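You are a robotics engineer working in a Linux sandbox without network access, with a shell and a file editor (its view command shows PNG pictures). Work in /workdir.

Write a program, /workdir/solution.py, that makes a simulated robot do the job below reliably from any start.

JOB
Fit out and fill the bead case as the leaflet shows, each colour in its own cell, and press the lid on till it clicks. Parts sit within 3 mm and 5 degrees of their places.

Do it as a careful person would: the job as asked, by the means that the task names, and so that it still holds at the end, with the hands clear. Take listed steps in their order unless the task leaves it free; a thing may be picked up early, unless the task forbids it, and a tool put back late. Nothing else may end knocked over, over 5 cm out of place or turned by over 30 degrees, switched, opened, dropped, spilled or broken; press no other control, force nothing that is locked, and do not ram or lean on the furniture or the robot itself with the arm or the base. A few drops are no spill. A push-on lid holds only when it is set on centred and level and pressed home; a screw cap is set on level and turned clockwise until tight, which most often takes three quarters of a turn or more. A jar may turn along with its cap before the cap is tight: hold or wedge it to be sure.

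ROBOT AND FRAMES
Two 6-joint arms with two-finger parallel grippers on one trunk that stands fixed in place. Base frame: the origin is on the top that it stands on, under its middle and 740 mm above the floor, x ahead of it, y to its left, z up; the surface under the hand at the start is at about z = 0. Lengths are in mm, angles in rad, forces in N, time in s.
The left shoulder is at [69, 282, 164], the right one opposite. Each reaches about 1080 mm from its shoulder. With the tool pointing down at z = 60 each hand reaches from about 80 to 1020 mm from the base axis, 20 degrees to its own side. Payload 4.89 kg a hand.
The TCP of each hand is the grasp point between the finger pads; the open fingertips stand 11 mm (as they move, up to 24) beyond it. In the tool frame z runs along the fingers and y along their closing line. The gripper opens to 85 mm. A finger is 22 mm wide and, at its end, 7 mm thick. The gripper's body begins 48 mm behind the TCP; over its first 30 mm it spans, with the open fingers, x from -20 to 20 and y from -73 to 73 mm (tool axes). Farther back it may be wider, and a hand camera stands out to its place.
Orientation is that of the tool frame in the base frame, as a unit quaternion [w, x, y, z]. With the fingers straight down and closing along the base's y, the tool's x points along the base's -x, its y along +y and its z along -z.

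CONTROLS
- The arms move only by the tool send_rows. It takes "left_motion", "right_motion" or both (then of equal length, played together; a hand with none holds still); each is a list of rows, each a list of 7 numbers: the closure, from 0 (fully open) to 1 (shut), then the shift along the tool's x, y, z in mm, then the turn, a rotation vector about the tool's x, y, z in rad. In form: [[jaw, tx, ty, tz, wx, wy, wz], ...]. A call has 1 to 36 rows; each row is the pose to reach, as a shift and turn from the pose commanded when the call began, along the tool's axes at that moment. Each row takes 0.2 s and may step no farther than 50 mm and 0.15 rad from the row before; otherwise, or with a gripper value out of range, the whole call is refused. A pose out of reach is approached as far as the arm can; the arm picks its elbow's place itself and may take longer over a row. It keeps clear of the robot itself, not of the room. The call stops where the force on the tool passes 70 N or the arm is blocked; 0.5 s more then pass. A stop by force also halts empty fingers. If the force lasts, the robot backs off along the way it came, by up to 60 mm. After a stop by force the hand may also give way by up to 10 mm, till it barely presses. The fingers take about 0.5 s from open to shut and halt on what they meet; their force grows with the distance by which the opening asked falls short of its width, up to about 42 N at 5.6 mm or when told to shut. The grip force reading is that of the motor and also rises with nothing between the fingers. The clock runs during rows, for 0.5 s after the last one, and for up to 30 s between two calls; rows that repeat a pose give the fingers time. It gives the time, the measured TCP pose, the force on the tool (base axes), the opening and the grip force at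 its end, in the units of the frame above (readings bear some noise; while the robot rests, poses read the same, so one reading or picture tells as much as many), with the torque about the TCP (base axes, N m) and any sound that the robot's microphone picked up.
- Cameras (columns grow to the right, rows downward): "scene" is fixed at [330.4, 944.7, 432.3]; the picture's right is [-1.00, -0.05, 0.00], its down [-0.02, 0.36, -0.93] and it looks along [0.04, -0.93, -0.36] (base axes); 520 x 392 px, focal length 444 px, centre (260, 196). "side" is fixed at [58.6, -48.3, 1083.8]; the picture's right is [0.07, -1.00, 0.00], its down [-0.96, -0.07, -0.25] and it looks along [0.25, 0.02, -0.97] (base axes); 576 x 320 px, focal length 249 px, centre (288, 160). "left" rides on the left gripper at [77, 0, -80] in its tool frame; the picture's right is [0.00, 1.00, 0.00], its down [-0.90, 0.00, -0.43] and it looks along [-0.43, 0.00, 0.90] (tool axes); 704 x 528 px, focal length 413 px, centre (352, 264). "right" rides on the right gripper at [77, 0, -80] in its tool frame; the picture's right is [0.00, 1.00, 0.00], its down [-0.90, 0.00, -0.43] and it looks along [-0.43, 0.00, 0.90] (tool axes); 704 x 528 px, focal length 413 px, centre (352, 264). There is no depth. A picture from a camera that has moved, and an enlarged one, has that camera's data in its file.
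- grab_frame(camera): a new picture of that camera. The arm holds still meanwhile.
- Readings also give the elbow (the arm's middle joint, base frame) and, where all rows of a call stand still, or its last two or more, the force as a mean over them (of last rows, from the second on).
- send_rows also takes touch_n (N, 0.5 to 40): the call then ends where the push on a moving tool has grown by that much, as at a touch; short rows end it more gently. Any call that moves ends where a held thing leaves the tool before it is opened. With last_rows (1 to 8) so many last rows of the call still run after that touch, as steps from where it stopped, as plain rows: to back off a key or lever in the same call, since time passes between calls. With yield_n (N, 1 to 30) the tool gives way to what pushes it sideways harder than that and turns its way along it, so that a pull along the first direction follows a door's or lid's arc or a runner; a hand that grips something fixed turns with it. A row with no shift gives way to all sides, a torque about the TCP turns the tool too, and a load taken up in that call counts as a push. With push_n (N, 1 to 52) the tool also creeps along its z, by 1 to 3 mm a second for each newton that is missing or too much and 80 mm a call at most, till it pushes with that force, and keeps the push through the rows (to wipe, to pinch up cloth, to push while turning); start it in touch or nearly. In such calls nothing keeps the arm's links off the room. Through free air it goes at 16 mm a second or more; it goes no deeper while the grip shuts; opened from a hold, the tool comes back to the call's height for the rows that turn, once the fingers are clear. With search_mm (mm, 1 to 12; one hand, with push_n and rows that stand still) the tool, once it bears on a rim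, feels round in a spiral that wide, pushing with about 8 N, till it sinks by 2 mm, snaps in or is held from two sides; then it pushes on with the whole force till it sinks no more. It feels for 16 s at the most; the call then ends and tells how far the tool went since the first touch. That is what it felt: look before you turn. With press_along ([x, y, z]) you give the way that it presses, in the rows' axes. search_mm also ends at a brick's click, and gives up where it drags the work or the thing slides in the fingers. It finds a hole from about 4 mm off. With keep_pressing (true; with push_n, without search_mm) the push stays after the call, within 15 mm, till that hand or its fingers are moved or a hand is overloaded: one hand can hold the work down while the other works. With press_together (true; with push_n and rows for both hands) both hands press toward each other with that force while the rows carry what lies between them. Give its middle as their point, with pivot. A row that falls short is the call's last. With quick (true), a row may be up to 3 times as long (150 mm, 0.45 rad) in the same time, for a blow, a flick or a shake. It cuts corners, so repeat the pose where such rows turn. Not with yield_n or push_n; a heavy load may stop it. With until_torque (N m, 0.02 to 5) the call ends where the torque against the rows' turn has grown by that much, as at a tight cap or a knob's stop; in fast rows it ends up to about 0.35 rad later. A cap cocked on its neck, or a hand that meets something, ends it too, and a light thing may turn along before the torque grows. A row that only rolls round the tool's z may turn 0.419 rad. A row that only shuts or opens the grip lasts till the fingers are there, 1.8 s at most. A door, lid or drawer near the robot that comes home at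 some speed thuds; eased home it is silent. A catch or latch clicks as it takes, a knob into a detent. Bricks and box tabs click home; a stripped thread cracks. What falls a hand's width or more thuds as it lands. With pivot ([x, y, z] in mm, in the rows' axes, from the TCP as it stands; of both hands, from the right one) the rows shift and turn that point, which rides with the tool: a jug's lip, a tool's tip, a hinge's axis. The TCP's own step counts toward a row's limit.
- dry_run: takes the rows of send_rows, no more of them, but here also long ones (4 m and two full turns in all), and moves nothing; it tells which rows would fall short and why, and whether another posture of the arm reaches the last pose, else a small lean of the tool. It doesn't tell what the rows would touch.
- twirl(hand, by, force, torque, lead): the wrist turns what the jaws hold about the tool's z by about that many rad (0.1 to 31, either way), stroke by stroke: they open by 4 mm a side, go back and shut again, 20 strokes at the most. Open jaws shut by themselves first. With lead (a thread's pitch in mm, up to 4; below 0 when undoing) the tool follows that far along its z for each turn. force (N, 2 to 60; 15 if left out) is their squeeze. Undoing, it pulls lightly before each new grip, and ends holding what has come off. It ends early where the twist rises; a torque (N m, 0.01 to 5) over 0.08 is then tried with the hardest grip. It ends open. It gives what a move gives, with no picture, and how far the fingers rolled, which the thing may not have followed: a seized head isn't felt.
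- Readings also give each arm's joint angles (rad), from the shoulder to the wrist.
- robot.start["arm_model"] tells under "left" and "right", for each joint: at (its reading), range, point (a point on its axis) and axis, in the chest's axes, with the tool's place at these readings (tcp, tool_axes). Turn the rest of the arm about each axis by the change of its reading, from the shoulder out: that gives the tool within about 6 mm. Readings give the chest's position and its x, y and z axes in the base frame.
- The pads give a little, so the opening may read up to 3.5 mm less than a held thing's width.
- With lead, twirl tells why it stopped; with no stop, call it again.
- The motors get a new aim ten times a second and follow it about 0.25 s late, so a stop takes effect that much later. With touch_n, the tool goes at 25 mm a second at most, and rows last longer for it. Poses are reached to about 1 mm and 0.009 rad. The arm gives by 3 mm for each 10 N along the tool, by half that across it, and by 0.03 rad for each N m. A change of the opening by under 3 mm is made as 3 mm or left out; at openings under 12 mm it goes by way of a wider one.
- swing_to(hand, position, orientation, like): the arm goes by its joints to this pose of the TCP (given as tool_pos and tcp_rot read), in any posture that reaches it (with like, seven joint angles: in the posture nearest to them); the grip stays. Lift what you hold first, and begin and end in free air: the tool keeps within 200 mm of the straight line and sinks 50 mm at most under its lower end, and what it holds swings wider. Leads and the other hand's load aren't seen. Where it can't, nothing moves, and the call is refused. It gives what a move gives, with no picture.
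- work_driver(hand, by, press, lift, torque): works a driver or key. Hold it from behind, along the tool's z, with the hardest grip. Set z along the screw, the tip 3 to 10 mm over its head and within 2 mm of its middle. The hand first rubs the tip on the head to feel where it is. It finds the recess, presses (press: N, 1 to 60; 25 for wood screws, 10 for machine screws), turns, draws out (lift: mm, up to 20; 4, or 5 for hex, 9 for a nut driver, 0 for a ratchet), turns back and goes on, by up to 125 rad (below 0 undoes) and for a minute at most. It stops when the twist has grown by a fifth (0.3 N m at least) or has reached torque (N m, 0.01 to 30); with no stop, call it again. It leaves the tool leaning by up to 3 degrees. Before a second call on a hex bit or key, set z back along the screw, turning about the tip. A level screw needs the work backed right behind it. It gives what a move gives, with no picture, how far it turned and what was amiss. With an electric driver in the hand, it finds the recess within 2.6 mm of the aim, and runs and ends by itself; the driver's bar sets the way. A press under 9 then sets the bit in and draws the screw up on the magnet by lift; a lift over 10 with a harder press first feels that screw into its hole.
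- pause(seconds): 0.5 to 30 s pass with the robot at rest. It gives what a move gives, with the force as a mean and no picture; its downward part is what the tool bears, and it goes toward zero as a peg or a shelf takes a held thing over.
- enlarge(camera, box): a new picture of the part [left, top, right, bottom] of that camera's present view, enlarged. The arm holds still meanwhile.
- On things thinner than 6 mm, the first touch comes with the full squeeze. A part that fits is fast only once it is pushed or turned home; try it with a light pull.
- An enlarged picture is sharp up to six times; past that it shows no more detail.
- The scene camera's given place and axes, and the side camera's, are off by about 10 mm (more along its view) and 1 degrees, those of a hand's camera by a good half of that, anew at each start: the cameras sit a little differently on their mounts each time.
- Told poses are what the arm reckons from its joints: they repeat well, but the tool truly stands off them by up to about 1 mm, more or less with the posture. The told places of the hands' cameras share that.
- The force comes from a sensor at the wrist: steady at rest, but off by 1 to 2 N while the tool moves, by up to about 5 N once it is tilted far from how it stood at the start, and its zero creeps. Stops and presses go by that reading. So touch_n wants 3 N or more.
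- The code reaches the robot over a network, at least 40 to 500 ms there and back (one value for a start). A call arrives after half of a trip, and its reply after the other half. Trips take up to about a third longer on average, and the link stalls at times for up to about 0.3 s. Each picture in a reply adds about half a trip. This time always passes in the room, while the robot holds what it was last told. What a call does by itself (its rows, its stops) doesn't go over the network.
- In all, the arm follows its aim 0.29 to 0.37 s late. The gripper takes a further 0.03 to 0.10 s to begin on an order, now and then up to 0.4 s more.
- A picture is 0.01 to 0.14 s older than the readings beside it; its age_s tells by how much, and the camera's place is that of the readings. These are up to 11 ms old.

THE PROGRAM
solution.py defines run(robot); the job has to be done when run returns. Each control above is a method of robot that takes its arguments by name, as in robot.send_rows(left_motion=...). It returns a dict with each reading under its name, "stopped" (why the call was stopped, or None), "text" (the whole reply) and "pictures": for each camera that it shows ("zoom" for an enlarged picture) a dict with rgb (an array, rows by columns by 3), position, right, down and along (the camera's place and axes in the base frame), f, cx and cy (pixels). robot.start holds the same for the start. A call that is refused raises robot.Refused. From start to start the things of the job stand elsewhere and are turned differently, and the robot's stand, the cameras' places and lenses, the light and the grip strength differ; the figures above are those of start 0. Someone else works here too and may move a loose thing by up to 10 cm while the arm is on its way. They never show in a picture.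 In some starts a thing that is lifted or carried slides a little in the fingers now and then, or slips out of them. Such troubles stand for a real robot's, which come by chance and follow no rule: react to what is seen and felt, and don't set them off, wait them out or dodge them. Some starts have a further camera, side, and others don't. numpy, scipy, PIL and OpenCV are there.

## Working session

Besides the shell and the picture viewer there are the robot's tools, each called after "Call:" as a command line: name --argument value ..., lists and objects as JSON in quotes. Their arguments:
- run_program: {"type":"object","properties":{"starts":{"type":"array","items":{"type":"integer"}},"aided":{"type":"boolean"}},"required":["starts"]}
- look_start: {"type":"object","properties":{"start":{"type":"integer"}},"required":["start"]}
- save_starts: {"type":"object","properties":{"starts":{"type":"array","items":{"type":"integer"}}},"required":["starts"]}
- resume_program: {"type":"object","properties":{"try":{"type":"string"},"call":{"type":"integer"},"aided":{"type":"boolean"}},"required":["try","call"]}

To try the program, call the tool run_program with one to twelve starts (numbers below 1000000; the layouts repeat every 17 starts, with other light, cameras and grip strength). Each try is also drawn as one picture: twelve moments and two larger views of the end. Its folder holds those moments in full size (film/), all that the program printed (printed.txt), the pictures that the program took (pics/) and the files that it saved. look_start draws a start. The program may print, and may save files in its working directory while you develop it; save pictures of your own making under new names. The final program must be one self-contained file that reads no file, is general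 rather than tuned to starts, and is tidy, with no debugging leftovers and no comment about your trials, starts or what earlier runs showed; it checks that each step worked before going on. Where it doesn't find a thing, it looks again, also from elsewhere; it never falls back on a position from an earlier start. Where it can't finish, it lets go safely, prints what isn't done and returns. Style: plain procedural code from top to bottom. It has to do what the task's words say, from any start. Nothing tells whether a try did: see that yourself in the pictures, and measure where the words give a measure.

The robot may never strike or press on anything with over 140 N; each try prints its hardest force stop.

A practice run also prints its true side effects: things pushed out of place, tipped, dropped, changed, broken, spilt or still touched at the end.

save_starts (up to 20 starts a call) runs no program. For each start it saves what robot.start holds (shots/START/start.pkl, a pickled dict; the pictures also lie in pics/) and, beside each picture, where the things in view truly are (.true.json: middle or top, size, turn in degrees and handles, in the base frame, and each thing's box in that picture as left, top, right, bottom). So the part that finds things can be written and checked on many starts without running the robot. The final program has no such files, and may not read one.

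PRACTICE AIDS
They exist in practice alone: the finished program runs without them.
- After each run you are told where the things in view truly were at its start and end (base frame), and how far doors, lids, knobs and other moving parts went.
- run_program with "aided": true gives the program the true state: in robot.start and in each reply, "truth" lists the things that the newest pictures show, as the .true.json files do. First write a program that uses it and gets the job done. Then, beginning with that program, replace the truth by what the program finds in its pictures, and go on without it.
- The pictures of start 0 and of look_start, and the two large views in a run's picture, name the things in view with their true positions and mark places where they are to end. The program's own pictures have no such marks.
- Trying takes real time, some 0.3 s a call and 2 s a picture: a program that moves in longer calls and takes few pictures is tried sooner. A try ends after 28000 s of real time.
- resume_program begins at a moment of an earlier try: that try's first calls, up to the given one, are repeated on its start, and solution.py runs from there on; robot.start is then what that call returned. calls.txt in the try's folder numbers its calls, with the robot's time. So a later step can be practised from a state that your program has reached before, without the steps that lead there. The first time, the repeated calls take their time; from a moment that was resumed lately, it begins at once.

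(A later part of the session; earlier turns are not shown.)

```bash
cd /workdir && sed -n 420,600p src/60_job.py
```

```text
def lower(hand, name, at):
    """Lower the held part into its place.  Returns whether it got there."""
    kind = kind_of(name)
    if kind == "lid":
        return press_lid(hand, at)
    if kind == "clip box":
        # The channel is too narrow for the fingers, which stop just above the case's rim.
        at = at + UP * (53.5 + tip_reach(20) - at[2])
        move(hand, [at], stride=4, touch_n=5)
        return measured(hand)[2] - at[2] < 3
    move(hand, [at - UP * 2.5], stride=4, touch_n=5 if kind == "pot" else 10)
    note("lowered", measured(hand)[2] - at[2])
    return measured(hand)[2] - at[2] < 9


def press_lid(hand, at):
    """Set the lid on and press it down by steps.  Returns whether it clicked."""
    move(hand, [at - UP * 3], stride=2, touch_n=5)
    note("lid touch", measured(hand)[2] - at[2])
    for _ in range(12):
        heard = state["reply"]["text"]
        if "snap" in heard or "click" in heard:
            move(hand, [state["at"][hand] - UP * 2, at - UP * 0.5])
            return True
        if state["reply"][hand + "_contact_force"][2] > 40:
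            break
        move(hand, [state["at"][hand] - UP * 2], rest=1)
    return False


def check(hand, name):
    """Rise from the part just let go and look at it.  Returns whether it sits in its place."""
    kind = kind_of(name)
    move(hand, [state["at"][hand] + UP * 12], stride=4)
    move(hand, [state["at"][hand] + UP * 45])
    state["jaw"][hand] = 60
    move(hand, [compose(state["at"][hand], pose(-20, 0, 0)) * [1, 1, 1, 1, 0, 0] + UP * 30], rest=1)
    views = [look(hand)]
    if "divider" in kind:
        views += look_at(hand, compose(where("case"), PLACES[name]), 210, 1)
    if kind != "lid":
        update_case(views)
    return sits_right(views, name)


def centre(hand, name):
    """Push a pot toward the middle of its cell with the inside of one finger.  Returns whether it was pushed."""
    error = state["seated"][name][:2] - PLACES[name][:2]
    goal, options = compose(where("case"), PLACES[name]), []
    for axis in np.flatnonzero(np.abs(error) > 1.4):
        way = -np.sign(error[axis]) * np.eye(6)[axis]
        for wide in range(41, 80, 3):
            for yaw in (90 - 90 * axis, -90 - 90 * axis):
                end = pose(*(error * (1 - np.abs(way[:2]))), 16 + tip_reach(wide), yaw) + way * (wide / 2 - 16.7)
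                path = [unwound(hand, compose(goal, end - way * run)) for run in (abs(error[axis]) + 2.5, 0, 2)]
                gap = min(free_space(to_world(p, finger_points(wide, wide)), name).min() for p in path)
                if gap > 0.5 and effort(hand, path[0]) < np.inf:
                    options.append((effort(hand, path[0]) - 10 * min(gap, 4) - 20 * abs(error[axis]), wide, path))
    if not options or np.linalg.norm(error) < 1.9:
        return False
    _, state["jaw"][hand], (start, end, back) = min(options, key=lambda option: option[0])
    if travel(hand, start + UP * 40) or settle(hand, start + UP * 16):
        return False
    move(hand, [start], stride=4, touch_n=4) or move(hand, [end, end, end, back], stride=1.5)
    return True


def put_in(hand, name, grasp):
    """Put the held part in its place and let go.  Returns whether it got there."""
    kind = kind_of(name)
    height = 15 if kind == "lid" else 57
    slid = {**grasp, "doubt": 5}
    tries = [(grasp, 0, 0), (slid, 0, 0), (grasp, 2, 0), (grasp, -2, 0), (slid, 0, 1.5), (slid, 0, -1.5)]
    if kind == "short divider":
        # One that won't go down may have its notched end the other way.
        tries.insert(4, ({**slid, "pose": compose(pose(0, 0, 0, 180), grasp["pose"])}, 0, 0))
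    for held, along, across in tries:
        cost, goal = best_goal(hand, name, held)
        at = line_up(hand, name, held, compose(goal, pose(along, across, 0)), height) if cost < np.inf else None
        home = at is not None and lower(hand, name, at)
        if not holds(hand, grasp):
            recover(hand, name)
            return False
        if home:
            break
        note("JAM", name, at is None)
        if at is not None:
            move(hand, [at + UP * height], stride=10)
    else:
        set_down(hand, name, grasp) or search(name)
        return False
    unload(hand)
    grip(hand, {"pot": 37.5, "clip box": 24.5, "lid": 40}.get(kind, 14))
    if kind == "pot" and PLACES[name][1] > 0:
        move(hand, [state["at"][hand] + np.r_[axes(where("case")) @ [0, 3, 3], 0, 0, 0]], stride=1.5)
    return True


def fit_in(name, again):
    """Take one part, put it in its place and see that it sits there."""
    note("==", name)
    if again or name not in state["things"]:
        search(name)
    elif kind_of(name) == "short divider" and tilt(where(name)) < 1:
        examine(name)
    for _ in range(8):
        if name not in state["things"] or name in state["seated"]:
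            break
        held = take(name)
        if held is None:
            if again and name in state["things"] and name not in state["seated"] and drag(name):
                continue
            break
        if held[1]["use"] == "hand over":
            held = hand_over(held[0], name, held[1])
        if held and held[1]["use"] == "set down":
            set_down(held[0], name, held[1]) or search(name)
        elif held and put_in(held[0], name, held[1]):
            check(held[0], name) or search(name)
    for _ in range(3):
        if kind_of(name) == "pot" and name in state["seated"] and centre(state["busy"], name):
            check(state["busy"], name) or search(name)


def do_the_job():
    for hand in HANDS:
        move(hand, [state["at"][hand] * [1, 1, 0, 1, 1, 1] + UP * 345])
    for hand in HANDS:
        park(hand)
    if not learn_the_table():
        return
    for step in STEPS:
        for attempt in range(4):
            for name in step:
                if name not in state["seated"]:
                    fit_in(name, attempt > 0)
        if any(name not in state["seated"] for name in step):
            return


def run(robot):
    state.update(robot=robot, reply=robot.start, busy="right", leaflet=(520, 0), things={}, seated={}, failed=[], gain={})
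    for key, value in (("jaw", 85), ("mount", np.zeros(6)), ("load", np.zeros((0, 4))), ("held", None), ("shun", [])):
        state[key] = dict.fromkeys(HANDS, value)
    state["commanded"] = {hand: measured(hand) for hand in HANDS}
    state["at"] = {hand: measured(hand) * [1, 1, 1, 0, 0, 0] for hand in HANDS}
    try:
        do_the_job()
    except (robot.Refused, RuntimeError) as trouble:
        print("Giving up:", trouble)
    for hand in sorted(HANDS, key=lambda hand: hand != state["busy"]):
        if state["held"][hand]:
            set_down(hand, *state["held"][hand])
        park(hand)
    missing = [name for name in PLACES if name not in state["seated"]]
    print("Not in place: " + ", ".join(missing) if missing else "The case is filled and its lid is on.")
```

```bash
cd /workdir && cat src/30_see.py
```

```text
# ---------------------------------------------------------------- pictures

SINE = 0.43
COSINE = np.sqrt(1 - SINE ** 2)
CAMERA_PLACE = np.array([-77.0, 0.0, 80.0])
CAMERA_AXES = np.array([[0, COSINE, SINE], [1, 0, 0], [0, SINE, -COSINE]])


def view_from(hand, picture, width):
    """A picture with the pose and the opening of the hand that took it."""
    u, _, vt = np.linalg.svd(np.array([picture["right"], picture["down"], picture["along"]]).T)
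    turn = u @ vt @ CAMERA_AXES.T
    return {"hand": hand, "pose": pose_of(picture["position"] - turn @ CAMERA_PLACE, turn), "opening": width,
            "rgb": np.ascontiguousarray(picture["rgb"]), "f": picture["f"], "maps": {}, "in the way": [],
            "centre": np.array([picture["cx"], picture["cy"]]) - 0.5}


def camera(view, mount=None):
    """The place and the axes of the camera that took a view."""
    mount = state["mount"][view["hand"]] if mount is None else mount
    turn = axes(view["pose"]) @ CAMERA_AXES
    return to_world(view["pose"], CAMERA_PLACE) + turn @ mount[:3], turn @ axes(mount)


def project(view, points, mount=None):
    """The pixels of these points, and their depths."""
    place, turn = camera(view, mount)
    local = (np.asarray(points, float) - place) @ turn
    depth = np.maximum(local[..., 2], 5.0)
    return local[..., :2] / depth[..., None] * view["f"] + view["centre"], depth


def sample(image, pixels, beyond=0.0):
    """The image's values at these pixels."""
    shape = pixels.shape[:-1]
    flat = np.clip(pixels.reshape(-1, 2), -1e4, 1e4).astype(np.float32)
    grid = np.pad(flat, ((0, -len(flat) % 1024 + 1024), (0, 0))).reshape(-1, 1024, 2)
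    values = cv2.remap(image, grid, None, cv2.INTER_LINEAR, borderValue=(beyond,) * 3)
    return values.reshape(-1, *image.shape[2:])[:len(flat)].reshape(*shape, *image.shape[2:]).astype(np.float32)


def cover(view, solids, grow=0):
    """A mask of the pixels that these convex solids cover."""
    mask = np.zeros(view["rgb"].shape[:2], np.uint8)
    for solid in solids:
        pixels, depth = project(view, solid)
        if depth.max() > 5:
            cv2.fillConvexPoly(mask, cv2.convexHull(np.round(np.clip(pixels, -2e4, 2e4)).astype(np.int32)), 1)
    return cv2.dilate(mask, np.ones((2 * grow + 1,) * 2, np.uint8)) if grow else mask


def finger_solids(p, width):
    """Convex solids that enclose the fingers and their links."""
    tip, half = -tip_reach(width), max(width, 0) / 2
    solids = []
    for side in (-1, 1):
        solids += [block(11.3, 3.7, tip, tip + 38, centre=(0, side * (half + 3.7))),
                   np.vstack([block(7.5, 1, tip + 6, tip + 7, centre=(0, side * (half + 9))),
                              block(7.5, 6.5, tip + 14, tip + 40, centre=(0, side * (half + 7)))]),
                   np.vstack([block(7, 11, tip + 39, tip + 56, 0, (0, side * (half + 13))),
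                              block(7, 12, 47, 60, 0, (0, side * (0.3 * half + 48)))])]
    return [to_world(p, solid) for solid in solids]


def hidden(view):
    """Where the view's own fingers, and whatever else was said to be in the way, hide the room."""
    if "hidden" not in view:
        solids = finger_solids(view["pose"], view["opening"]) + view["in the way"]
        view["hidden"] = cover(view, solids, 3 if state["mount"][view["hand"]].any() else 25)
    return view["hidden"]


# ---------------------------------------------------------------- colours

TABLE_TINT = np.array([1.11, 1.0, 0.82], np.float32)
# For each cap its hue, how far the hue may be off, and the saturation at which the colour begins.
CAPS = {"red": (359, 11, 0.36), "orange": (27, 12, 0.52), "yellow": (49, 9, 0.42), "green": (124, 25, 0.28),
        "teal": (177, 14, 0.33), "blue": (228, 14, 0.33), "purple": (273, 22, 0.24), "pink": (327, 22, 0.2)}


def ramp(values, zero, one):
    return np.clip((values - zero) / (one - zero), 0, 1)


def balance(views):
    """Take one hand's colour balance and brightness from the bare wood in its views."""
    places = np.stack(np.meshgrid(np.arange(170, 460, 6), np.arange(-330, 330, 6), 0), axis=-1).reshape(-1, 3)
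    colours = []
    for view in views:
        pixels = project(view, places)[0]
        colours.append(sample(view["rgb"], pixels[sample(hidden(view), pixels, 1.0) < 0.1]))
    colours = np.vstack(colours)
    warmth = (colours[:, 0] - colours[:, 2]) / (colours[:, 0] + colours[:, 2] + 1)
    wood = colours[np.abs(warmth - np.median(warmth)) < 0.04]
    state["gain"][views[0]["hand"]] = TABLE_TINT / np.median(wood, axis=0)


def likeness(rgb, colour):
    """For each pixel of a balanced picture, from 0 to 1, how well it shows this colour."""
    hue, saturation, value = cv2.split(cv2.cvtColor(rgb, cv2.COLOR_RGB2HSV))
    warmth = (rgb[..., 0] - rgb[..., 2]) / (rgb[..., 0] + rgb[..., 2] + 0.1)
    if colour in CAPS:
        middle, spread, pale = CAPS[colour]
        tinted = ramp(saturation, pale - 0.05, pale + 0.08) * ramp(value, 0.12, 0.22)
        return ramp(np.abs(wrap(hue - middle)), spread + 2, spread - 3) * tinted
    if colour == "case":
        return ramp(warmth, 0.05, -0.16)
    if colour == "not rim":
        return 1 - ramp(warmth, 0.0, -0.25) * ramp(np.log(value + 0.02), -1.1, 0.2)
    if colour == "veiled case":
        return ramp(warmth, 0.06, -0.04)
    if colour == "handle":
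        return ramp(warmth, -0.06, -0.26) * ramp(np.abs(hue - 196), 26, 16)
    if colour == "white":
        return ramp(np.abs(warmth - 0.02), 0.2, 0.02) * ramp(value, 0.2, 0.75) * ramp(value, -2.0, 1.4)
    if colour == "bright":
        return ramp(saturation, 0.22, 0.1) * ramp(value, 0.7, 1.35)
    if colour == "rack":
        return ramp(warmth, 0.16, 0.32) * ramp(saturation, 0.75, 0.6)
    if colour == "grey":
        return ramp(np.abs(warmth), 0.2, 0.04) * ramp(value, 1.15, 0.6)
    if colour == "dark":
        return ramp(np.log(value + 0.02), 0.0, -1.6)
    light = np.log(value + 0.05)
    return ramp(cv2.GaussianBlur(np.abs(light - cv2.GaussianBlur(light, (0, 0), 2)), (0, 0), 1.5), 0.01, 0.08)


def colour_map(view, colour):
    """How well each pixel of a view shows a colour; "busy" stands for fine detail."""
    if colour not in view["maps"]:
        rgb = cv2.GaussianBlur(view["rgb"].astype(np.float32), (0, 0), 0.6) * state["gain"][view["hand"]]
        view["maps"] = dict([*view["maps"].items(), (colour, likeness(rgb, colour).astype(np.float32))][-2:])
    return view["maps"][colour]


# ---------------------------------------------------------------- fitting outlines

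def outline(view, p, solid, level=None, spacing=5.0):
    """Points of a convex solid that lie on its outline in a view: in its own axes, as pixels, and their normals.

    With a level, only the points at that height of the solid count.
    """
    pixels, depth = project(view, to_world(p, solid))
    first = cv2.convexHull(pixels.astype(np.float32), returnPoints=False)[:, 0]
    second = np.roll(first, -1)
    sides = pixels[second] - pixels[first]
    lengths = np.linalg.norm(sides, axis=1) + 1e-9
    corners = len(lengths) <= 8
    counts = np.where(corners & (lengths > 3), np.maximum(lengths / spacing, 4), lengths / spacing)
    ends = np.cumsum(counts)
    along = np.arange(0.5, ends[-1], max(1.0, ends[-1] / 1500))
    k = np.searchsorted(ends, along)
    share = (1 - (ends[k] - along) / counts[k])[:, None]
    near, far = (1 - share) / depth[first[k], None], share / depth[second[k], None]
    points = (solid[first[k]] * near + solid[second[k]] * far) / (near + far)
    at = pixels[first[k]] + sides[k] * share
    normals = np.c_[sides[k, 1], -sides[k, 0]] / lengths[k, None]
    height, width = view["rgb"].shape[:2]
    shown = (at > 4).all(axis=1) & (at < [width - 5, height - 5]).all(axis=1)
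    if level is not None:
        shown &= np.abs(points[:, 2] - level) < 1.2
    for offset in (-2, 2):
        shown &= sample(hidden(view), at + offset * normals) < 0.1
    return points[shown], at[shown], normals[shown]


def find_edges(view, colour, at, normals, reach):
    """Along each normal, how far out the colour ends, and how plainly."""
    offsets = np.arange(-reach - 3, reach + 3.1, 0.5)
    lines = at[:, None] + offsets[:, None] * normals[:, None]
    profile = sample(colour_map(view, colour), lines, np.nan)
    profile[sample(hidden(view), lines) > 0.5] = np.nan
    count = len(offsets) - 12
    steps_down = sum(profile[:, 6 - i:6 - i + count] - profile[:, 6 + i:6 + i + count] for i in (1, 2, 3, 4, 5)) / 5
    steps_down = np.nan_to_num(steps_down)
    best = np.argmax(steps_down * (1 - 0.35 * (offsets[6:-6] / reach) ** 2), axis=1)
    found, strength = offsets[6:-6][best], steps_down[np.arange(len(at)), best]
    close = np.arange(-3, 3.1, 0.5)
    rgb = sample(view["rgb"], at[:, None] + (found[:, None] + close)[..., None] * normals[:, None])
    rgb = rgb / (rgb.mean(axis=2, keepdims=True) + 10) ** (0.0 if colour in ("white", "bright", "grey", "dark", "not rim") else 0.7)
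    inside, outside = rgb[:, :3].mean(axis=1), rgb[:, -3:].mean(axis=1)
    change = inside - outside
    share = np.einsum("ijk,ik->ij", rgb[:, 3:-3] - outside[:, None], change) / ((change ** 2).sum(axis=1)[:, None] + 1e-6)
    return found + np.clip(np.clip(share, -0.1, 1.1).sum(axis=1) * 0.5 - 1.75, -1.2, 1.2), strength


def match(views, name, p, reach):
    """For each view the model's outline points, the pixels where the outline was found, and the normals."""
    matches, shown = [], 0
    for view in views:
        for colour, *solid in shape_of(name, p, to_local(p, camera(view)[0])):
            points, at, normals = outline(view, p, *solid)
            shown += len(points)
            if len(points):
                offset, strength = find_edges(view, colour, at, normals, reach)
                clear = strength > 0.2
                matches.append((view, points[clear], (at + offset[:, None] * normals)[clear], normals[clear]))
    return matches, shown


def misfit(matches, p, mount=None):
    errors = [((project(view, to_world(p, points), mount)[0] - found) * normals).sum(axis=1)
              for view, points, found, normals in matches]
    return np.concatenate(errors + [[]])


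def fit(views, name, guess, doubt, reaches=(12, 5, 3)):
    """Move a part from the guess onto its outline in the views.

    doubt gives how far the pose may be off: along its heading, across it and up, and in yaw, pitch and roll.
    Returns the pose and the share of the visible outline that was found there.
    """
    doubt = np.asarray(doubt, float)
    free = np.flatnonzero(doubt)
    change, support = np.zeros(len(free)), 0.0
    level, tilt = guess * [1, 1, 1, 1, 0, 0], guess * [0, 0, 0, 0, 1, 1]

    def moved(values):
        step = np.zeros(6)
        step[free] = values
        return compose(compose(level, step), tilt)

    for reach in reaches:
        matches, shown = match(views, name, moved(change), reach)
        if sum(len(entry[1]) for entry in matches) < 10:
            return moved(change), 0.0
        scale = max(0.6, reach / 5)

        def residuals(values):
            errors = misfit(matches, moved(values))
            return np.r_[errors / (1 + (errors / scale) ** 2) ** 0.3, 1.5 * values / doubt[free]]

        change = least_squares(residuals, change, diff_step=None, x_scale=1.0, max_nfev=12, ftol=1e-4).x
        support = np.count_nonzero(np.abs(misfit(matches, moved(change))) < 1.3) / max(shown, 20)
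    return moved(change), support


def calibrate(views, guess):
    """Find how one hand's camera sits on its mount, from views of the case.  Returns the case's pose and the support."""
    hand = views[0]["hand"]
    values, support = np.r_[state["mount"][hand], guess[[0, 1, 3]]], 0.0
    doubt = np.array([8, 8, 15, 1, 1, 1])

    def case(values):
        return pose(values[6], values[7], guess[2], values[8])

    for reach in (30, 14, 6, 3, 3):
        matches, shown = match(views, "case", case(values), reach)
        scale = max(0.5, reach / 4)

        def residuals(values):
            errors = misfit(matches, case(values), values[:6])
            return np.r_[errors / (1 + (errors / scale) ** 2) ** 0.3, values[:6] / doubt]

        values = least_squares(residuals, values, x_scale="jac", max_nfev=20, ftol=1e-5).x
        state["mount"][hand] = values[:6]
        support = np.count_nonzero(np.abs(misfit(matches, case(values))) < 1.3) / max(shown, 20)
        for view in views:
            view.pop("hidden", None)
    return case(values), support
```

```bash
cd /workdir && cat src/40_find.py; cat src/dev_trace.py src/lab_drop.py dev/build.sh dev/ev.sh dev/edit.py
```

```text
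# ---------------------------------------------------------------- finding things

TABLE_EDGE, TABLE_SIDE = -30, 620


def plan_view(views, colour, height, middle, size, step):
    """How well each point of a square on a level shows a colour, over all views that see it."""
    corner = np.array([middle[0] - step * (size // 2), middle[1] - step * (size // 2), height])
    total, weight = np.zeros((2, size, size), np.float32)
    ticks = np.arange(size, dtype=np.float32)
    for view in views:
        place, turn = camera(view)
        local = np.array([turn[0] * step, turn[1] * step, (corner - place) @ turn]).T
        lens = np.array([[view["f"], 0, view["centre"][0]], [0, view["f"], view["centre"][1]], [0, 0, 1]])
        layers = np.dstack([colour_map(view, colour), np.ones_like(hidden(view))]) * (1 - hidden(view))[..., None]
        layers = cv2.warpPerspective(layers, lens @ local, (size, size), flags=cv2.INTER_LINEAR | cv2.WARP_INVERSE_MAP)
        depth = local[2, 0] * ticks + local[2, 1] * ticks[:, None] + local[2, 2]
        share = (depth > 20) * 300 / np.maximum(depth, 150)
        total += share * layers[..., 0]
        weight += share * layers[..., 1]
    return total / (weight + 0.2)


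def scan(views, colour, height, half, middle, span, count=1):
    """The poses on a level where a rectangle of this colour stands out most, the best first."""
    step = float(np.clip(half[1] / 3, 1.5, 5))
    size = 2 * int((span + half[0]) / step) + 1
    plan = plan_view(views, colour, height, middle, size, step)
    long, wide = (max(1, int(2 * length / step - 1) | 1) for length in half[:2])
    gap = 2
    best, best_yaw = np.full((2, size, size), -1, np.float32)
    stride = 180 if half[0] == half[1] else np.clip(np.degrees(half[1] / half[0]), 2, 6)
    for yaw in np.arange(0, 180, stride):
        turn = cv2.getRotationMatrix2D((size // 2, size // 2), yaw, 1)
        turned = cv2.warpAffine(plan, turn, (size, size))
        sides, ends = cv2.blur(turned, (long, 3)), cv2.blur(turned, (5, wide))
        beside = [np.roll(sides, way * (wide // 2 + gap + 1), axis=0) for way in (-1, 1)]
        beyond = [np.roll(ends, way * (long // 2 + gap + 2), axis=1) for way in (-1, 1)]
        score = cv2.blur(turned, (long, wide)) - 0.7 * np.maximum(*beside) - 0.3 * np.maximum(*beyond)
        score = cv2.warpAffine(score, turn, (size, size), flags=cv2.INTER_LINEAR | cv2.WARP_INVERSE_MAP)
        best_yaw[score > best] = yaw
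        best = np.maximum(best, score)
    x, y = np.meshgrid(*[middle[i] + step * (np.arange(size) - size // 2) for i in (0, 1)])
    covered = (leaflet_gaps(np.dstack([x, y, 0 * x])) < -12) | (x > state["leaflet"][0] + 150)
    best[(np.hypot(x - middle[0], y - middle[1]) > span) | (x < TABLE_EDGE) | (np.abs(y) > TABLE_SIDE) | covered] = -1
    found = []
    while len(found) < count and best.max() > 0.04:
        at = np.unravel_index(np.argmax(best), best.shape)
        p = pose(x[at], y[at], height, best_yaw[at])
        found.append((best[at], p))
        local = np.abs(to_local(p, np.dstack([x, y, np.full_like(x, height)])))
        best[(local[..., 0] < 1.5 * half[0]) & (local[..., 1] < half[1] + 10)] = -1
    return found


def leaflet_foot(views):
    """How far ahead the leaflet begins, less a margin, and where its middle is."""
    whiteness = plan_view(views, "white", 0, (520, 0), 281, 3.0)
    ahead = whiteness[100:200].mean(axis=0)
    foot = 110 + int(np.argmax([ahead[i:i + 6].mean() - ahead[i - 6:i].mean() for i in range(110, 190)]))
    across = np.convolve(whiteness[:, foot + 3:foot + 9].mean(axis=1), np.ones(int(LEAFLET_HALF / 1.5)), "same")
    return 520 + 3 * (foot - 140) - 8, 3 * (int(np.argmax(across)) - 140)


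def agreement(views, name, p):
    """The share of the part's outline that is found at this pose, in the three views that show it best."""
    shares = []
    for view in views:
        matches, shown = match([view], name, p, 3)
        shares.append(np.count_nonzero(np.abs(misfit(matches, p)) < 1.3) / max(shown, 15))
    return float(np.mean(sorted(shares)[-3:]))


def shows(views, colour, p, points, facing=None):
    """How well these points of a part show a colour, in the views that see them from the side they face."""
    values = []
    for view in views:
        if facing is None or (to_local(p, camera(view)[0]) - np.mean(points, axis=0)) @ facing > 25:
            pixels = project(view, to_world(p, points))[0]
            values += list(sample(colour_map(view, colour), pixels)[sample(hidden(view), pixels, 1.0) < 0.1])
    return float(np.mean(values)) if values else 0.0


def standing_seeds(views, name, middle, span, count):
    """Poses at which the part may stand the right way up."""
    kind = kind_of(name)
    colour, height, half, centre = {
        "case": ("case", 45, (93, 71), 26), "rack": ("rack", 12, (48, 74), 6),
        "long divider": ("white", 34, (89.5, 1.5), 19), "short divider": ("grey", 34, (54, 1.5), 19),
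        "pot": (name.split()[0], 41, (15, 15), 21), "clip box": ("white", 40, (83, 10), 20),
        "lid": ("handle", 37, (43, 7), 19)}[kind]
    return [p + UP * (centre - height) for _, p in scan(views, colour, height, half, middle, span, count)]


def bar_contrast(views, colour, half, middles, turns, margin):
    """How well bars of these half sizes, with these middles and axes, stand out in a colour."""
    way, total, weight = turns[:, :, 0], 0.0, 0.0
    for view in views:
        side = np.cross(way, middles - camera(view)[0])
        side /= np.linalg.norm(side, axis=1, keepdims=True)
        width = np.abs(np.einsum("ni,nij->nj", side, turns))[:, 1:] @ half[1:]
        pairs = [[(along * (half[0] - 4), sign * np.maximum(width - margin, 0)), (along * (half[0] - 4), sign * (width + margin))]
                 for along in np.linspace(-1, 1, 9) for sign in (-1, 1)]
        pairs += [[(sign * (half[0] - margin - 2), across * width), (sign * (half[0] + margin + 2), across * width)]
                  for across in (-0.5, 0, 0.5) for sign in (-1, 1)]
        pixels = project(view, [[middles + u * way + v[:, None] * side for u, v in pair] for pair in pairs])[0]
        values, seen = sample(colour_map(view, colour), pixels), 1 - sample(hidden(view), pixels, 1.0).max(axis=1)
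        total += ((values[:, 0] - 0.85 * values[:, 1]) * seen).sum(axis=0)
        weight += (0.6 + 0.4 * seen).sum(axis=0)
    return total / weight


def settle_bar(views, colour, half, seed):
    """From a rough seed, the pose in any tilt in which a bar stands out most, and how well it does."""
    chance = np.random.default_rng(0)
    poses = seed + chance.normal(size=(1500, 6)) * [12, 12, 12, 7, 16, 0]
    poses[:, 5] = chance.uniform(-90, 90, len(poses))
    for margin in (7, 6, 5, 4, 3.5, 3, 2.5, 2, 2, 2):
        turns = Rotation.from_euler("ZYX", poses[:, 3:], degrees=True).as_matrix()
        sunk = np.maximum(np.abs(turns[:, 2]) @ half - poses[:, 2] - 1, 0)
        scores = bar_contrast(views, colour, half, poses[:, :3], turns, margin) - 0.03 * sunk
        best = poses[np.argsort(-scores)[:40]]
        parents = best[chance.integers(0, len(best), (3, 600))]
        jitter = chance.normal(size=(600, 6)) * [0.4, 0.4, 0.4, 0.25, 0.4, 1.5] * margin
        poses = np.vstack([best, parents[0] + 0.5 * (parents[1] - parents[2]) + jitter])
    return scores.max(), best[0]


def fallen_seeds(views, name, middle, span):
    """Poses at which the part may lie or lean."""
    kind = kind_of(name)
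    if kind == "pot":
        caps = [seed for height in range(8, 90, 9) for seed in scan(views, name.split()[0], height, (11, 11), middle, span, 3)]
        caps = [cap for _, cap in sorted(caps, key=lambda seed: -seed[0])]
        caps = [cap for i, cap in enumerate(caps) if all(np.linalg.norm(cap[:3] - better[:3]) > 22 for better in caps[:i])]
        leans = [(0, 0)] + [(yaw, 90) for yaw in range(0, 180, 30)] + [(yaw, 45) for yaw in range(0, 360, 60)]
        return [compose(pose(*cap[:3], yaw, pitch), pose(0, 0, -15)) for cap in caps[:3] for yaw, pitch in leans]
    colour, half = {"short divider": ("grey", HALF[kind]), "lid": ("handle", (43, 7, 4.5))}.get(kind, ("white", HALF[kind]))
    seeds, bars = [], []
    for height in (4, 18, 32, 46, 60, 80):
        seeds += scan(views, colour, height, (half[0], max(7, 0.7 * half[2])), middle, span, 2)
    for _, seed in sorted(seeds, key=lambda entry: -entry[0])[:7]:
        bars.append(settle_bar(views, colour, np.array(half, float), seed))
    bars = [bar for _, bar in sorted(bars, key=lambda entry: -entry[0])[:4]]
    if kind == "lid":
        return [compose(bar * [1, 1, 1, 1, 1, 0], compose(pose(0, 0, 0, roll=roll), pose(0, 0, -14.5)))
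                for bar in bars[:2] for roll in (0, -20, 20)]
    return bars


def at_rest(views, name, p):
    """The pose, made exact if it is close to one in which the part stands or lies level on the table or the rack."""
    up, half = axes(p)[2], HALF[kind_of(name)]
    if kind_of(name) == "pot":
        # A pot's turn about its own axis doesn't matter.
        axis = axes(p)[:, 2]
        p = pose(*p[:3], np.degrees(np.arctan2(axis[1], axis[0])), tilt(p))
        up = axes(p)[2]
    axis = np.argmax(np.abs(up))
    levels = half[axis] + np.array([0, 4, 12])
    level = levels[np.argmin(np.abs(levels - p[2]))]
    slack = 12 if kind_of(name) == "pot" else 5
    if abs(up[axis]) < np.cos(np.radians(slack)) or abs(level - p[2]) > 3 or abs(up[0]) * half[0] > 4 > axis > 0:
        return p
    exact = pose(p[0], p[1], level, p[3], *np.round(p[4:] / 90) * 90)
    return fit(views, name, exact, (3, 3, 0, 0 if kind_of(name) == "pot" and axis == 2 else 3, 0, 0), (4, 3))[0]


def unclaimed(name, p):
    """Whether no other known part stands at this place."""
    return all(gaps(p[None, :3], other, where(other))[0] > 1
               for other in state["things"] if other not in (name, "case", "rack")) or name in ("case", "rack")


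def streaks(views, p, places, heights, pitch):
    """How plainly a part's broad face differs, at these places and heights, from what lies to either side."""
    points = np.array([[[[x + shift + side, 0, z] for side in (-pitch, 0, pitch)] for z in heights]
                       for x in places for shift in (-1.5, 0, 1.5)])
    values = []
    for view in views:
        eye = to_local(p, camera(view)[0])
        if abs(eye[1]) > 0.15 * np.linalg.norm(eye):
            pixels = project(view, to_world(p, points + [0, 1.5 * np.sign(eye[1]), 0]))[0]
            left, middle, right = np.moveaxis(np.log(sample(cv2.GaussianBlur(view["rgb"], (0, 0), 0.8), pixels) + 15), 2, 0)
            contrast = np.linalg.norm(middle - (left + right) / 2, axis=2) - 0.5 * np.linalg.norm(left - right, axis=2)
            contrast = np.clip(contrast, 0, 0.5) * (sample(hidden(view), pixels, 1.0).max(axis=2) < 0.1)
            values.append(contrast.mean(axis=1).reshape(-1, 3).max(axis=1).mean())
    return float(np.mean(values)) if values else 0.0


def marks(views, name, p):
    """How well the views show the part's notches, ribs, label or filling where they are in this pose."""
    kind = kind_of(name)
    if kind == "case":
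        ribs = [[x + side, 65, z] for x in (-45, 0, 45) for side in (-3, 3) for z in (0, 8)]
        label = [[x, -72, z] for x in (-12, 0, 12) for z in (-3, 0, 3)]
        return shows(views, "busy", p, ribs, [0, -1, 0]) + 0.5 * shows(views, "white", p, label, [0, -1, 0])
    if kind == "short divider":
        return streaks(views, p, (-47.2, 4), (-2.5, -4, -5.5) if abs(axes(p)[2, 2]) > 0.97 else (-3, -6, -9, -12), 4.5)
    if kind == "long divider":
        return streaks(views, p, (-45, 0, 45), (3, 6, 9, 12), 4.5)
    if kind == "clip box":
        # The clips lie on the box's floor and leave a gap under its top.
        return streaks(views, p, range(-60, 61, 5), (-16, -17, -18), 2) + 0.2 * axes(p)[2, 2]
    return shows(views, "busy", p, drum(8, -15, -5)[::7]) - (to_world(p, [0, 0, -21])[2] < -5)


def right_way_round(views, name, p):
    """Of the poses with the same outline, the one in which the part's marks are where they belong."""
    kind = kind_of(name)
    if kind in ("rack", "lid"):
        return p
    turns = [pose(0, 0, 0), pose(0, 0, 30, 0, 180) if kind == "pot" else pose(0, 0, 0, 180)]
    if kind not in ("pot", "case"):
        turns += [compose(turn, pose(0, 0, 0, roll=180)) for turn in turns]
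    return max((compose(p, turn) for turn in turns), key=lambda q: marks(views, name, q) + 0.03 * axes(q)[2, 2])


def locate(views, name, middle, span):
    """The pose in which the part stands within a span of this place, or None."""
    enough = 0.62 if kind_of(name) == "short divider" else 0.42
    for guess in standing_seeds(views, name, middle, span, 5):
        p = fit(views, name, guess, (6, 6, 0, 3, 0, 0), (9, 4, 3))[0]
        if unclaimed(name, p) and agreement(views, name, p) > enough:
            return p if kind_of(name) == "pot" else right_way_round(views, name, p)
    return None


def blank_out_lookalikes(views, name):
    """Have the views leave out the known parts that could be mistaken for this one."""
    kinds = ("long divider", "clip box") if kind_of(name) in ("long divider", "clip box") else ("short divider",)
    if kind_of(name) in kinds:
        others = [(kind_of(other), where(other)) for other in state["things"] if other != name and kind_of(other) in kinds]
        for view in views:
            view["in the way"] = [to_world(p, block(*HALF[kind][:2], 8 - HALF[kind][2], HALF[kind][2])) for kind, p in others]
            view.pop("hidden", None)


def upturned(views, name, middle, span):
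    """The pose of a pot that stands on its cap, known by the beads that show through its bottom; or None."""
    for score, p in scan(views, name.split()[0], 37, (11, 11), middle, span, 5):
        lower = [score for score, _ in scan(views, name.split()[0], 12, (11, 11), p, 40)]
        note("upturned", score, p, lower, shows(views, "busy", p, drum(7, 0, 0)))
        if score > max([0.35, *lower]) and abs(p[1]) < 480 and shows(views, "busy", p, drum(7, 0, 0)) > 0.4:
            return pose(p[0], p[1], 21, 0, 180)
    return None


def locate_fallen(views, name, middle, span):
    """The pose in which the part stands, lies or leans within a span of this place, or None."""
    blank_out_lookalikes(views, name)
    found = []
    for guess in standing_seeds(views, name, middle, span, 2) + fallen_seeds(views, name, middle, span):
        p = fit(views, name, guess, (6, 6, 6, 10, 15, 15) if kind_of(name) == "pot" else (5, 5, 5, 3, 3, 8), (9, 5, 3, 3))[0]
        if unclaimed(name, p):
            found.append((agreement(views, name, p), p))
    share, p = max(found, key=lambda entry: entry[0], default=(0, None))
    note("fallen", name, share, p)
    if kind_of(name) == "pot" and share < 0.53:
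        return upturned(views, name, middle, span)
    if share < 0.4:
        return None
    return at_rest(views, name, right_way_round(views, name, at_rest(views, name, p)))

# ---- development only
import pickle, traceback
LOG = [0]; TRUTH = []
_f = None
def note(*a):
    global _f
    if _f is None:
        _f = open("trace.txt", "w")
    print(*[np.round(x, 1).tolist() if isinstance(x, np.ndarray) else (round(float(x), 2) if isinstance(x, (float, np.floating)) else x) for x in a], file=_f, flush=True)
def _truth(reply):
    t = reply.get("truth"); t = t["things"] if isinstance(t, dict) else t
    if t: TRUTH[:] = t
def trace(kind, hand, p, reply):
    extra = [l for l in reply["text"].split("\n") if not l.startswith(("left_", "right_", "left j", "right j", "chest", "time_s"))]
    note("   ", reply["time_s"], hand[0], p, "err", measured(hand)[:3] - p[:3], "F", reply[hand + "_contact_force"], "op", reply[hand + "_opening"], reply[hand + "_grasp_force"], *extra)
def keep(hand, reply):
    import inspect
    _truth(reply); picture = reply["pictures"][hand]
    tag = ">".join(f.function for f in inspect.stack(0)[2:7] if f.function not in ("<listcomp>", "<genexpr>", "fit_in", "do_the_job", "run", "_run"))
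    ok, png = cv2.imencode(".png", picture["rgb"][..., ::-1], [cv2.IMWRITE_PNG_COMPRESSION, 1])
    entry = (dict(tag=tag, hand=hand, pic={k: v for k, v in picture.items() if k != "rgb"}, png=png, truth=reply.get("truth"),
                    read={k: v for k, v in state["reply"].items() if k not in ("pictures", "truth", "text")},
                    things={k: where(k) for k in state["things"]}, seated=dict(state["seated"])))
    with open("log.pkl", "ab") as f: pickle.dump(entry, f)
    pickle.dump({k: state[k] for k in ("mount", "gain", "leaflet")}, open("cal.pkl", "wb"))
    note("  pic", LOG[0], tag, hand); LOG[0] += 1
def _nearest(name, p):
    n = {"pot": "bead pot", "case": "bead case", "lid": "case lid"}.get(kind_of(name), kind_of(name))
    c = [t for t in TRUTH if t["name"] == n]
    return min(c, key=lambda t: np.linalg.norm(np.array(t["centre"]) - p[:3])) if c else None
def off_truth(name, p):
    t = _nearest(name, p)
    return "" if t is None else f"| true {np.round(to_local(p * [1,1,1,1,0,0], t['centre']), 1).tolist()} yaw {wrap(t['yaw'] - p[3], 180):.1f} tilt {t['tilt']}"
def off_place(name):
    c = _nearest("case", np.zeros(3))
    if c is None: return ""
    c = pose(*c["centre"], c["yaw"]); c[:3] = to_world(c, [0, .5, 0]); p = compose(c, PLACES[name]); t = _nearest(name, p)
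    return "" if t is None else f"| true {np.round(to_local(p, t['centre']), 1).tolist()} yaw {wrap(t['yaw'] - p[3], 180):.1f} tilt {t['tilt']}"
_run = run
def run(robot):
    try:
        _run(robot)
    except Exception:
        traceback.print_exc(); note(traceback.format_exc())
    import resource, time; note("RSS", resource.getrusage(0).ru_maxrss // 1000, "CPU", time.process_time())

# ---- drop lab: lets parts go in the middle of a carry, to practise the recovery
import random
LAB = {"left": None}
_move, _set_load, _fit_in = move, set_load, fit_in
def set_load(hand, name, grasp):
    _set_load(hand, name, grasp)
    if name in LAB["todo"]:
        LAB["todo"].remove(name); LAB["left"] = (hand, LAB["rng"].choice([LAB["rng"].uniform(20, 70), LAB["rng"].uniform(50, 130), LAB["rng"].uniform(70, 260)]))
def move(hand, poses, stride=30.0, rest=0, **options):
    if LAB["left"] and LAB["left"][0] == hand and len(state["load"][hand]) and not options:
        path = steps(state["at"][hand], poses, stride); run_ = np.cumsum([np.linalg.norm(b[:3] - a[:3]) for a, b in zip([state["at"][hand]] + path, path)])
        if run_[-1] >= LAB["left"][1]:
            k = int(np.argmax(run_ >= LAB["left"][1])); LAB["left"] = None
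            if k > 1: _move(hand, path[:k - 1], 1e3)
            state["jaw"][hand] = opening(hand) + 14; _move(hand, path[max(k - 1, 0):k + 1], 1e3, rest=2)
            state["jaw"][hand] = 0; _move(hand, [state["at"][hand] + UP * 25], rest=3)
            note("DROP", state["at"][hand]); return "dropped"
        LAB["left"] = (hand, LAB["left"][1] - run_[-1])
    elif options and LAB["left"] and len(state["load"][hand]): LAB["left"] = None
    return _move(hand, poses, stride, rest, **options)
_take = take
def take(name):
    if name not in LAB["dragged"] and tilt(where(name)) > 12 and "pot" not in name and LAB["rng"].random() < 0.6:
        LAB["dragged"].append(name); drag(name)
        if name not in state["things"]: return None
    return _take(name)
LAB["dragged"] = []
def do_the_job():
    for hand in HANDS: move(hand, [state["at"][hand] * [1, 1, 0, 1, 1, 1] + UP * 345])
    for hand in HANDS: park(hand)
    learn_the_table()
    LAB["rng"] = random.Random(int(abs(where("case")[0]) * 1000))
    pots = [n for n in PLACES if "pot" in n]
    names = [n for n in PLACES if "divider" in n] + sorted(LAB["rng"].sample(pots, 3), key=pots.index) + ["clip box", "lid"]
    LAB["todo"] = list(names)
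    for step in STEPS:
        todo = [n for n in step if n in names]
        for attempt in range(3):
            for name in todo:
                if name not in state["seated"]: fit_in(name, attempt > 0)
        for name in todo: note("RESULT", name, name in state["seated"]); name in state["seated"] or print("FAILED", name, end="; ")
        if todo and "divider" in todo[0] and any(n not in state["seated"] for n in todo): break
#!/bin/bash
cd /workdir; cat src/[1-8]*.py src/dev_trace.py "$@" > solution.py; python -m pyflakes solution.py 2>/dev/null | head; python -m py_compile solution.py
#!/bin/bash
# dev/ev.sh run [from-pattern] [count]
f=/workdir/runs/$1/trace.txt; n=1; [ -n "$2" ] && n=$(grep -n -- "$2" $f | head -1 | cut -d: -f1)
sed -n "$n,\$p" $f | grep -a "^==\|SITS\|JAM\|DRY\|^grasp\|LOST\|SEARCH\|FOUND\|^fallen\|MEET\|RESULT\|passed its\|Trace\|^MISS\|^DRAG\|^REST\|^CASE\|^DROP\|^RSS\|^in hand.*XX" | sed 's/divider/d/; s/, 0\.0/, 0/g; s/, -0\.0/, 0/g' | cut -c1-${W:-135} | head -${3:-80}
def sub(path, pairs):
    s=open(path).read()
    for a,b in pairs:
        assert s.count(a)==1,(path,s.count(a),a)
        s=s.replace(a,b)
    open(path,'w').write(s)
def between(path,a,b):
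    s=open(path).read(); i=s.index(a); return s[i:s.index(b,i)] if b else s[i:]
```

```bash
cd /workdir && cat dev/lib.py; ls runs | tail -30; df -h . | tail -1; du -sh runs
```

```text
import pickle, glob, os, sys, time
import numpy as np
np.set_printoptions(suppress=True, precision=2, linewidth=170)
os.chdir('/workdir')
for f in sorted(glob.glob('src/[0-8]*.py')): exec(compile(open(f).read(), f, 'exec'))
def note(*a): pass
def trace(*a): pass
RUNS = sorted(glob.glob('runs/01[12]_start*'), key=lambda d: int(d.split('start')[1]))
def load(run):
    out=[]
    with open(run + '/log.pkl', 'rb') as f:
        while True:
            try: e=pickle.load(f)
            except EOFError: return out
            out+= e if isinstance(e,list) else [e]
def V(l):
    pic = dict(l['pic'], rgb=cv2.imdecode(l['png'], 1)[..., ::-1]); h = l['hand']
    v = view_from(h, pic, l['read'][h + '_opening']); v['tag'] = l['tag']
    t = l['truth']; v['truth'] = (t['things'] if isinstance(t, dict) else t) or []
    return v
def T(v, name): return [t for t in v['truth'] if t['name'] == name]
def TP(t): return pose(*t['centre'], t['yaw'])
def near(v, name, p): return min(T(v, name), key=lambda t: np.linalg.norm(np.array(t['centre']) - p[:3]))
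def setup(run):
    state['mount'] = {h: np.zeros(6) for h in HANDS}
    if os.path.exists(run + '/cal.pkl'): state.update(pickle.load(open(run + '/cal.pkl', 'rb')))
    return load(run)
def draw(v, items=(), mask=False, gain=1.0):
    im = np.clip(v['rgb'] * gain, 0, 255).astype(np.uint8)[..., ::-1].copy()
    if mask:
        cs, _ = cv2.findContours((hidden(v) > .5).astype(np.uint8), cv2.RETR_LIST, cv2.CHAIN_APPROX_NONE); cv2.drawContours(im, cs, -1, (255, 0, 255), 1)
    for p, name, col in items:
        for _, *solid in shape_of(name, p, to_local(p, camera(v)[0])):
            for q in outline(v, p, *solid, spacing=4)[1]: cv2.circle(im, tuple(np.round(q * 8).astype(int)), 7, col, -1, cv2.LINE_AA, 3)
    return im
def sheet(ims, cols, out='tmp/a.png', width=1600):
    ims = [i if i.ndim == 3 else cv2.cvtColor(i, cv2.COLOR_GRAY2BGR) for i in ims]
    while len(ims) % cols: ims.append(ims[0] * 0)
    im = np.vstack([np.hstack(ims[i:i + cols]) for i in range(0, len(ims), cols)]); s = min(1, width / im.shape[1])
    cv2.imwrite(out, cv2.resize(im, None, fx=s, fy=s, interpolation=cv2.INTER_AREA))
def setup(run):
    L = load(run); state['mount'] = {h: np.zeros(6) for h in HANDS}; state['gain'] = {}
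    for h in HANDS: balance([V(l) for l in L if l['tag'] == 'survey' and l['hand'] == h])
    if os.path.exists(run + '/cal.pkl'): state.update(pickle.load(open(run + '/cal.pkl', 'rb')))
    return L
def pick(L, tag, k=0): return V([l for l in L if l['tag'].startswith(tag)][k])
def gray(m): return (np.clip(m, 0, 1) * 255).astype(np.uint8)
NAMES={'bead case':'case','case lid':'lid'}
def things(v):
    out=[];pots=T(v,'bead pot')
    for t in v['truth']:
        if t['name']=='bead pot':
            if len(pots)==8: out.append((list(CAPS)[pots.index(t)]+' pot',t))
        elif t['name'] in('bead case','case lid','long divider','short divider','clip box'): out.append((NAMES.get(t['name'],t['name']),t))
    return out
def err(name,p,t):
    q=TP(t); 
    if 'pot' in name: q[3]=p[3]
    return np.r_[to_local(q,p[:3]),wrap(p[3]-q[3],180),p[4],p[5]]
def stats(S):
    for k in sorted(S):
        a=np.array(S[k]); print(k,len(a),'mean',a[:,:-1].mean(0),'sd',a[:,:-1].std(0),'max',np.abs(a[:,:-1]).max(0),'sup',np.percentile(a[:,-1],[0,5,50]))
from collections import defaultdict
rng=np.random.default_rng(0)
def crop(v,p,pt,marks,half=(50,50),k=3.2,gain=1.3,colour=None):
    c=project(v,to_world(p,pt))[0]; x0=int(np.clip(c[0]-half[0],0,704-2*half[0])); y0=int(np.clip(c[1]-half[1],0,528-2*half[1]))
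    im=(draw(v,gain=gain) if colour is None else cv2.cvtColor(gray(colour_map(v,colour)),8))[y0:y0+2*half[1],x0:x0+2*half[0]]; im=cv2.resize(im,None,fx=k,fy=k,interpolation=cv2.INTER_CUBIC)
    for u in (project(v,to_world(p,marks))[0]-[x0,y0]+.5)*k-.5: cv2.circle(im,tuple(np.round(u).astype(int)),2,(0,0,255),-1)
    return im
state['leaflet']=(600,0)

def setup2(run):
    L=load(run); state.update(pickle.load(open(run+'/cal.pkl','rb')))
    if not isinstance(state['leaflet'],tuple): state['leaflet']=(state['leaflet'],0)
    return L
state.update(held={h:None for h in HANDS},shun={h:[] for h in HANDS},load={h:np.zeros((0,4)) for h in HANDS},seated={},things={},failed=[],busy='left')
def off_truth(*a): return ''
013_start9
014_start14
014_start15
015_start0
015_start14
015_start16
016_start14
016_start16
017_start1
017_start14
017_start16
017_start2
018_start3
018_start6
019_start22
019_start23
019_start24
019_start25
019_start26
020_start17
020_start18
020_start20
020_start21
021_start19
021_start27
021_start28
021_start29
021_start30
021_start31
021_start32
/dev/vda        252G  9.2G   72G  12% /
7.8G	runs
```

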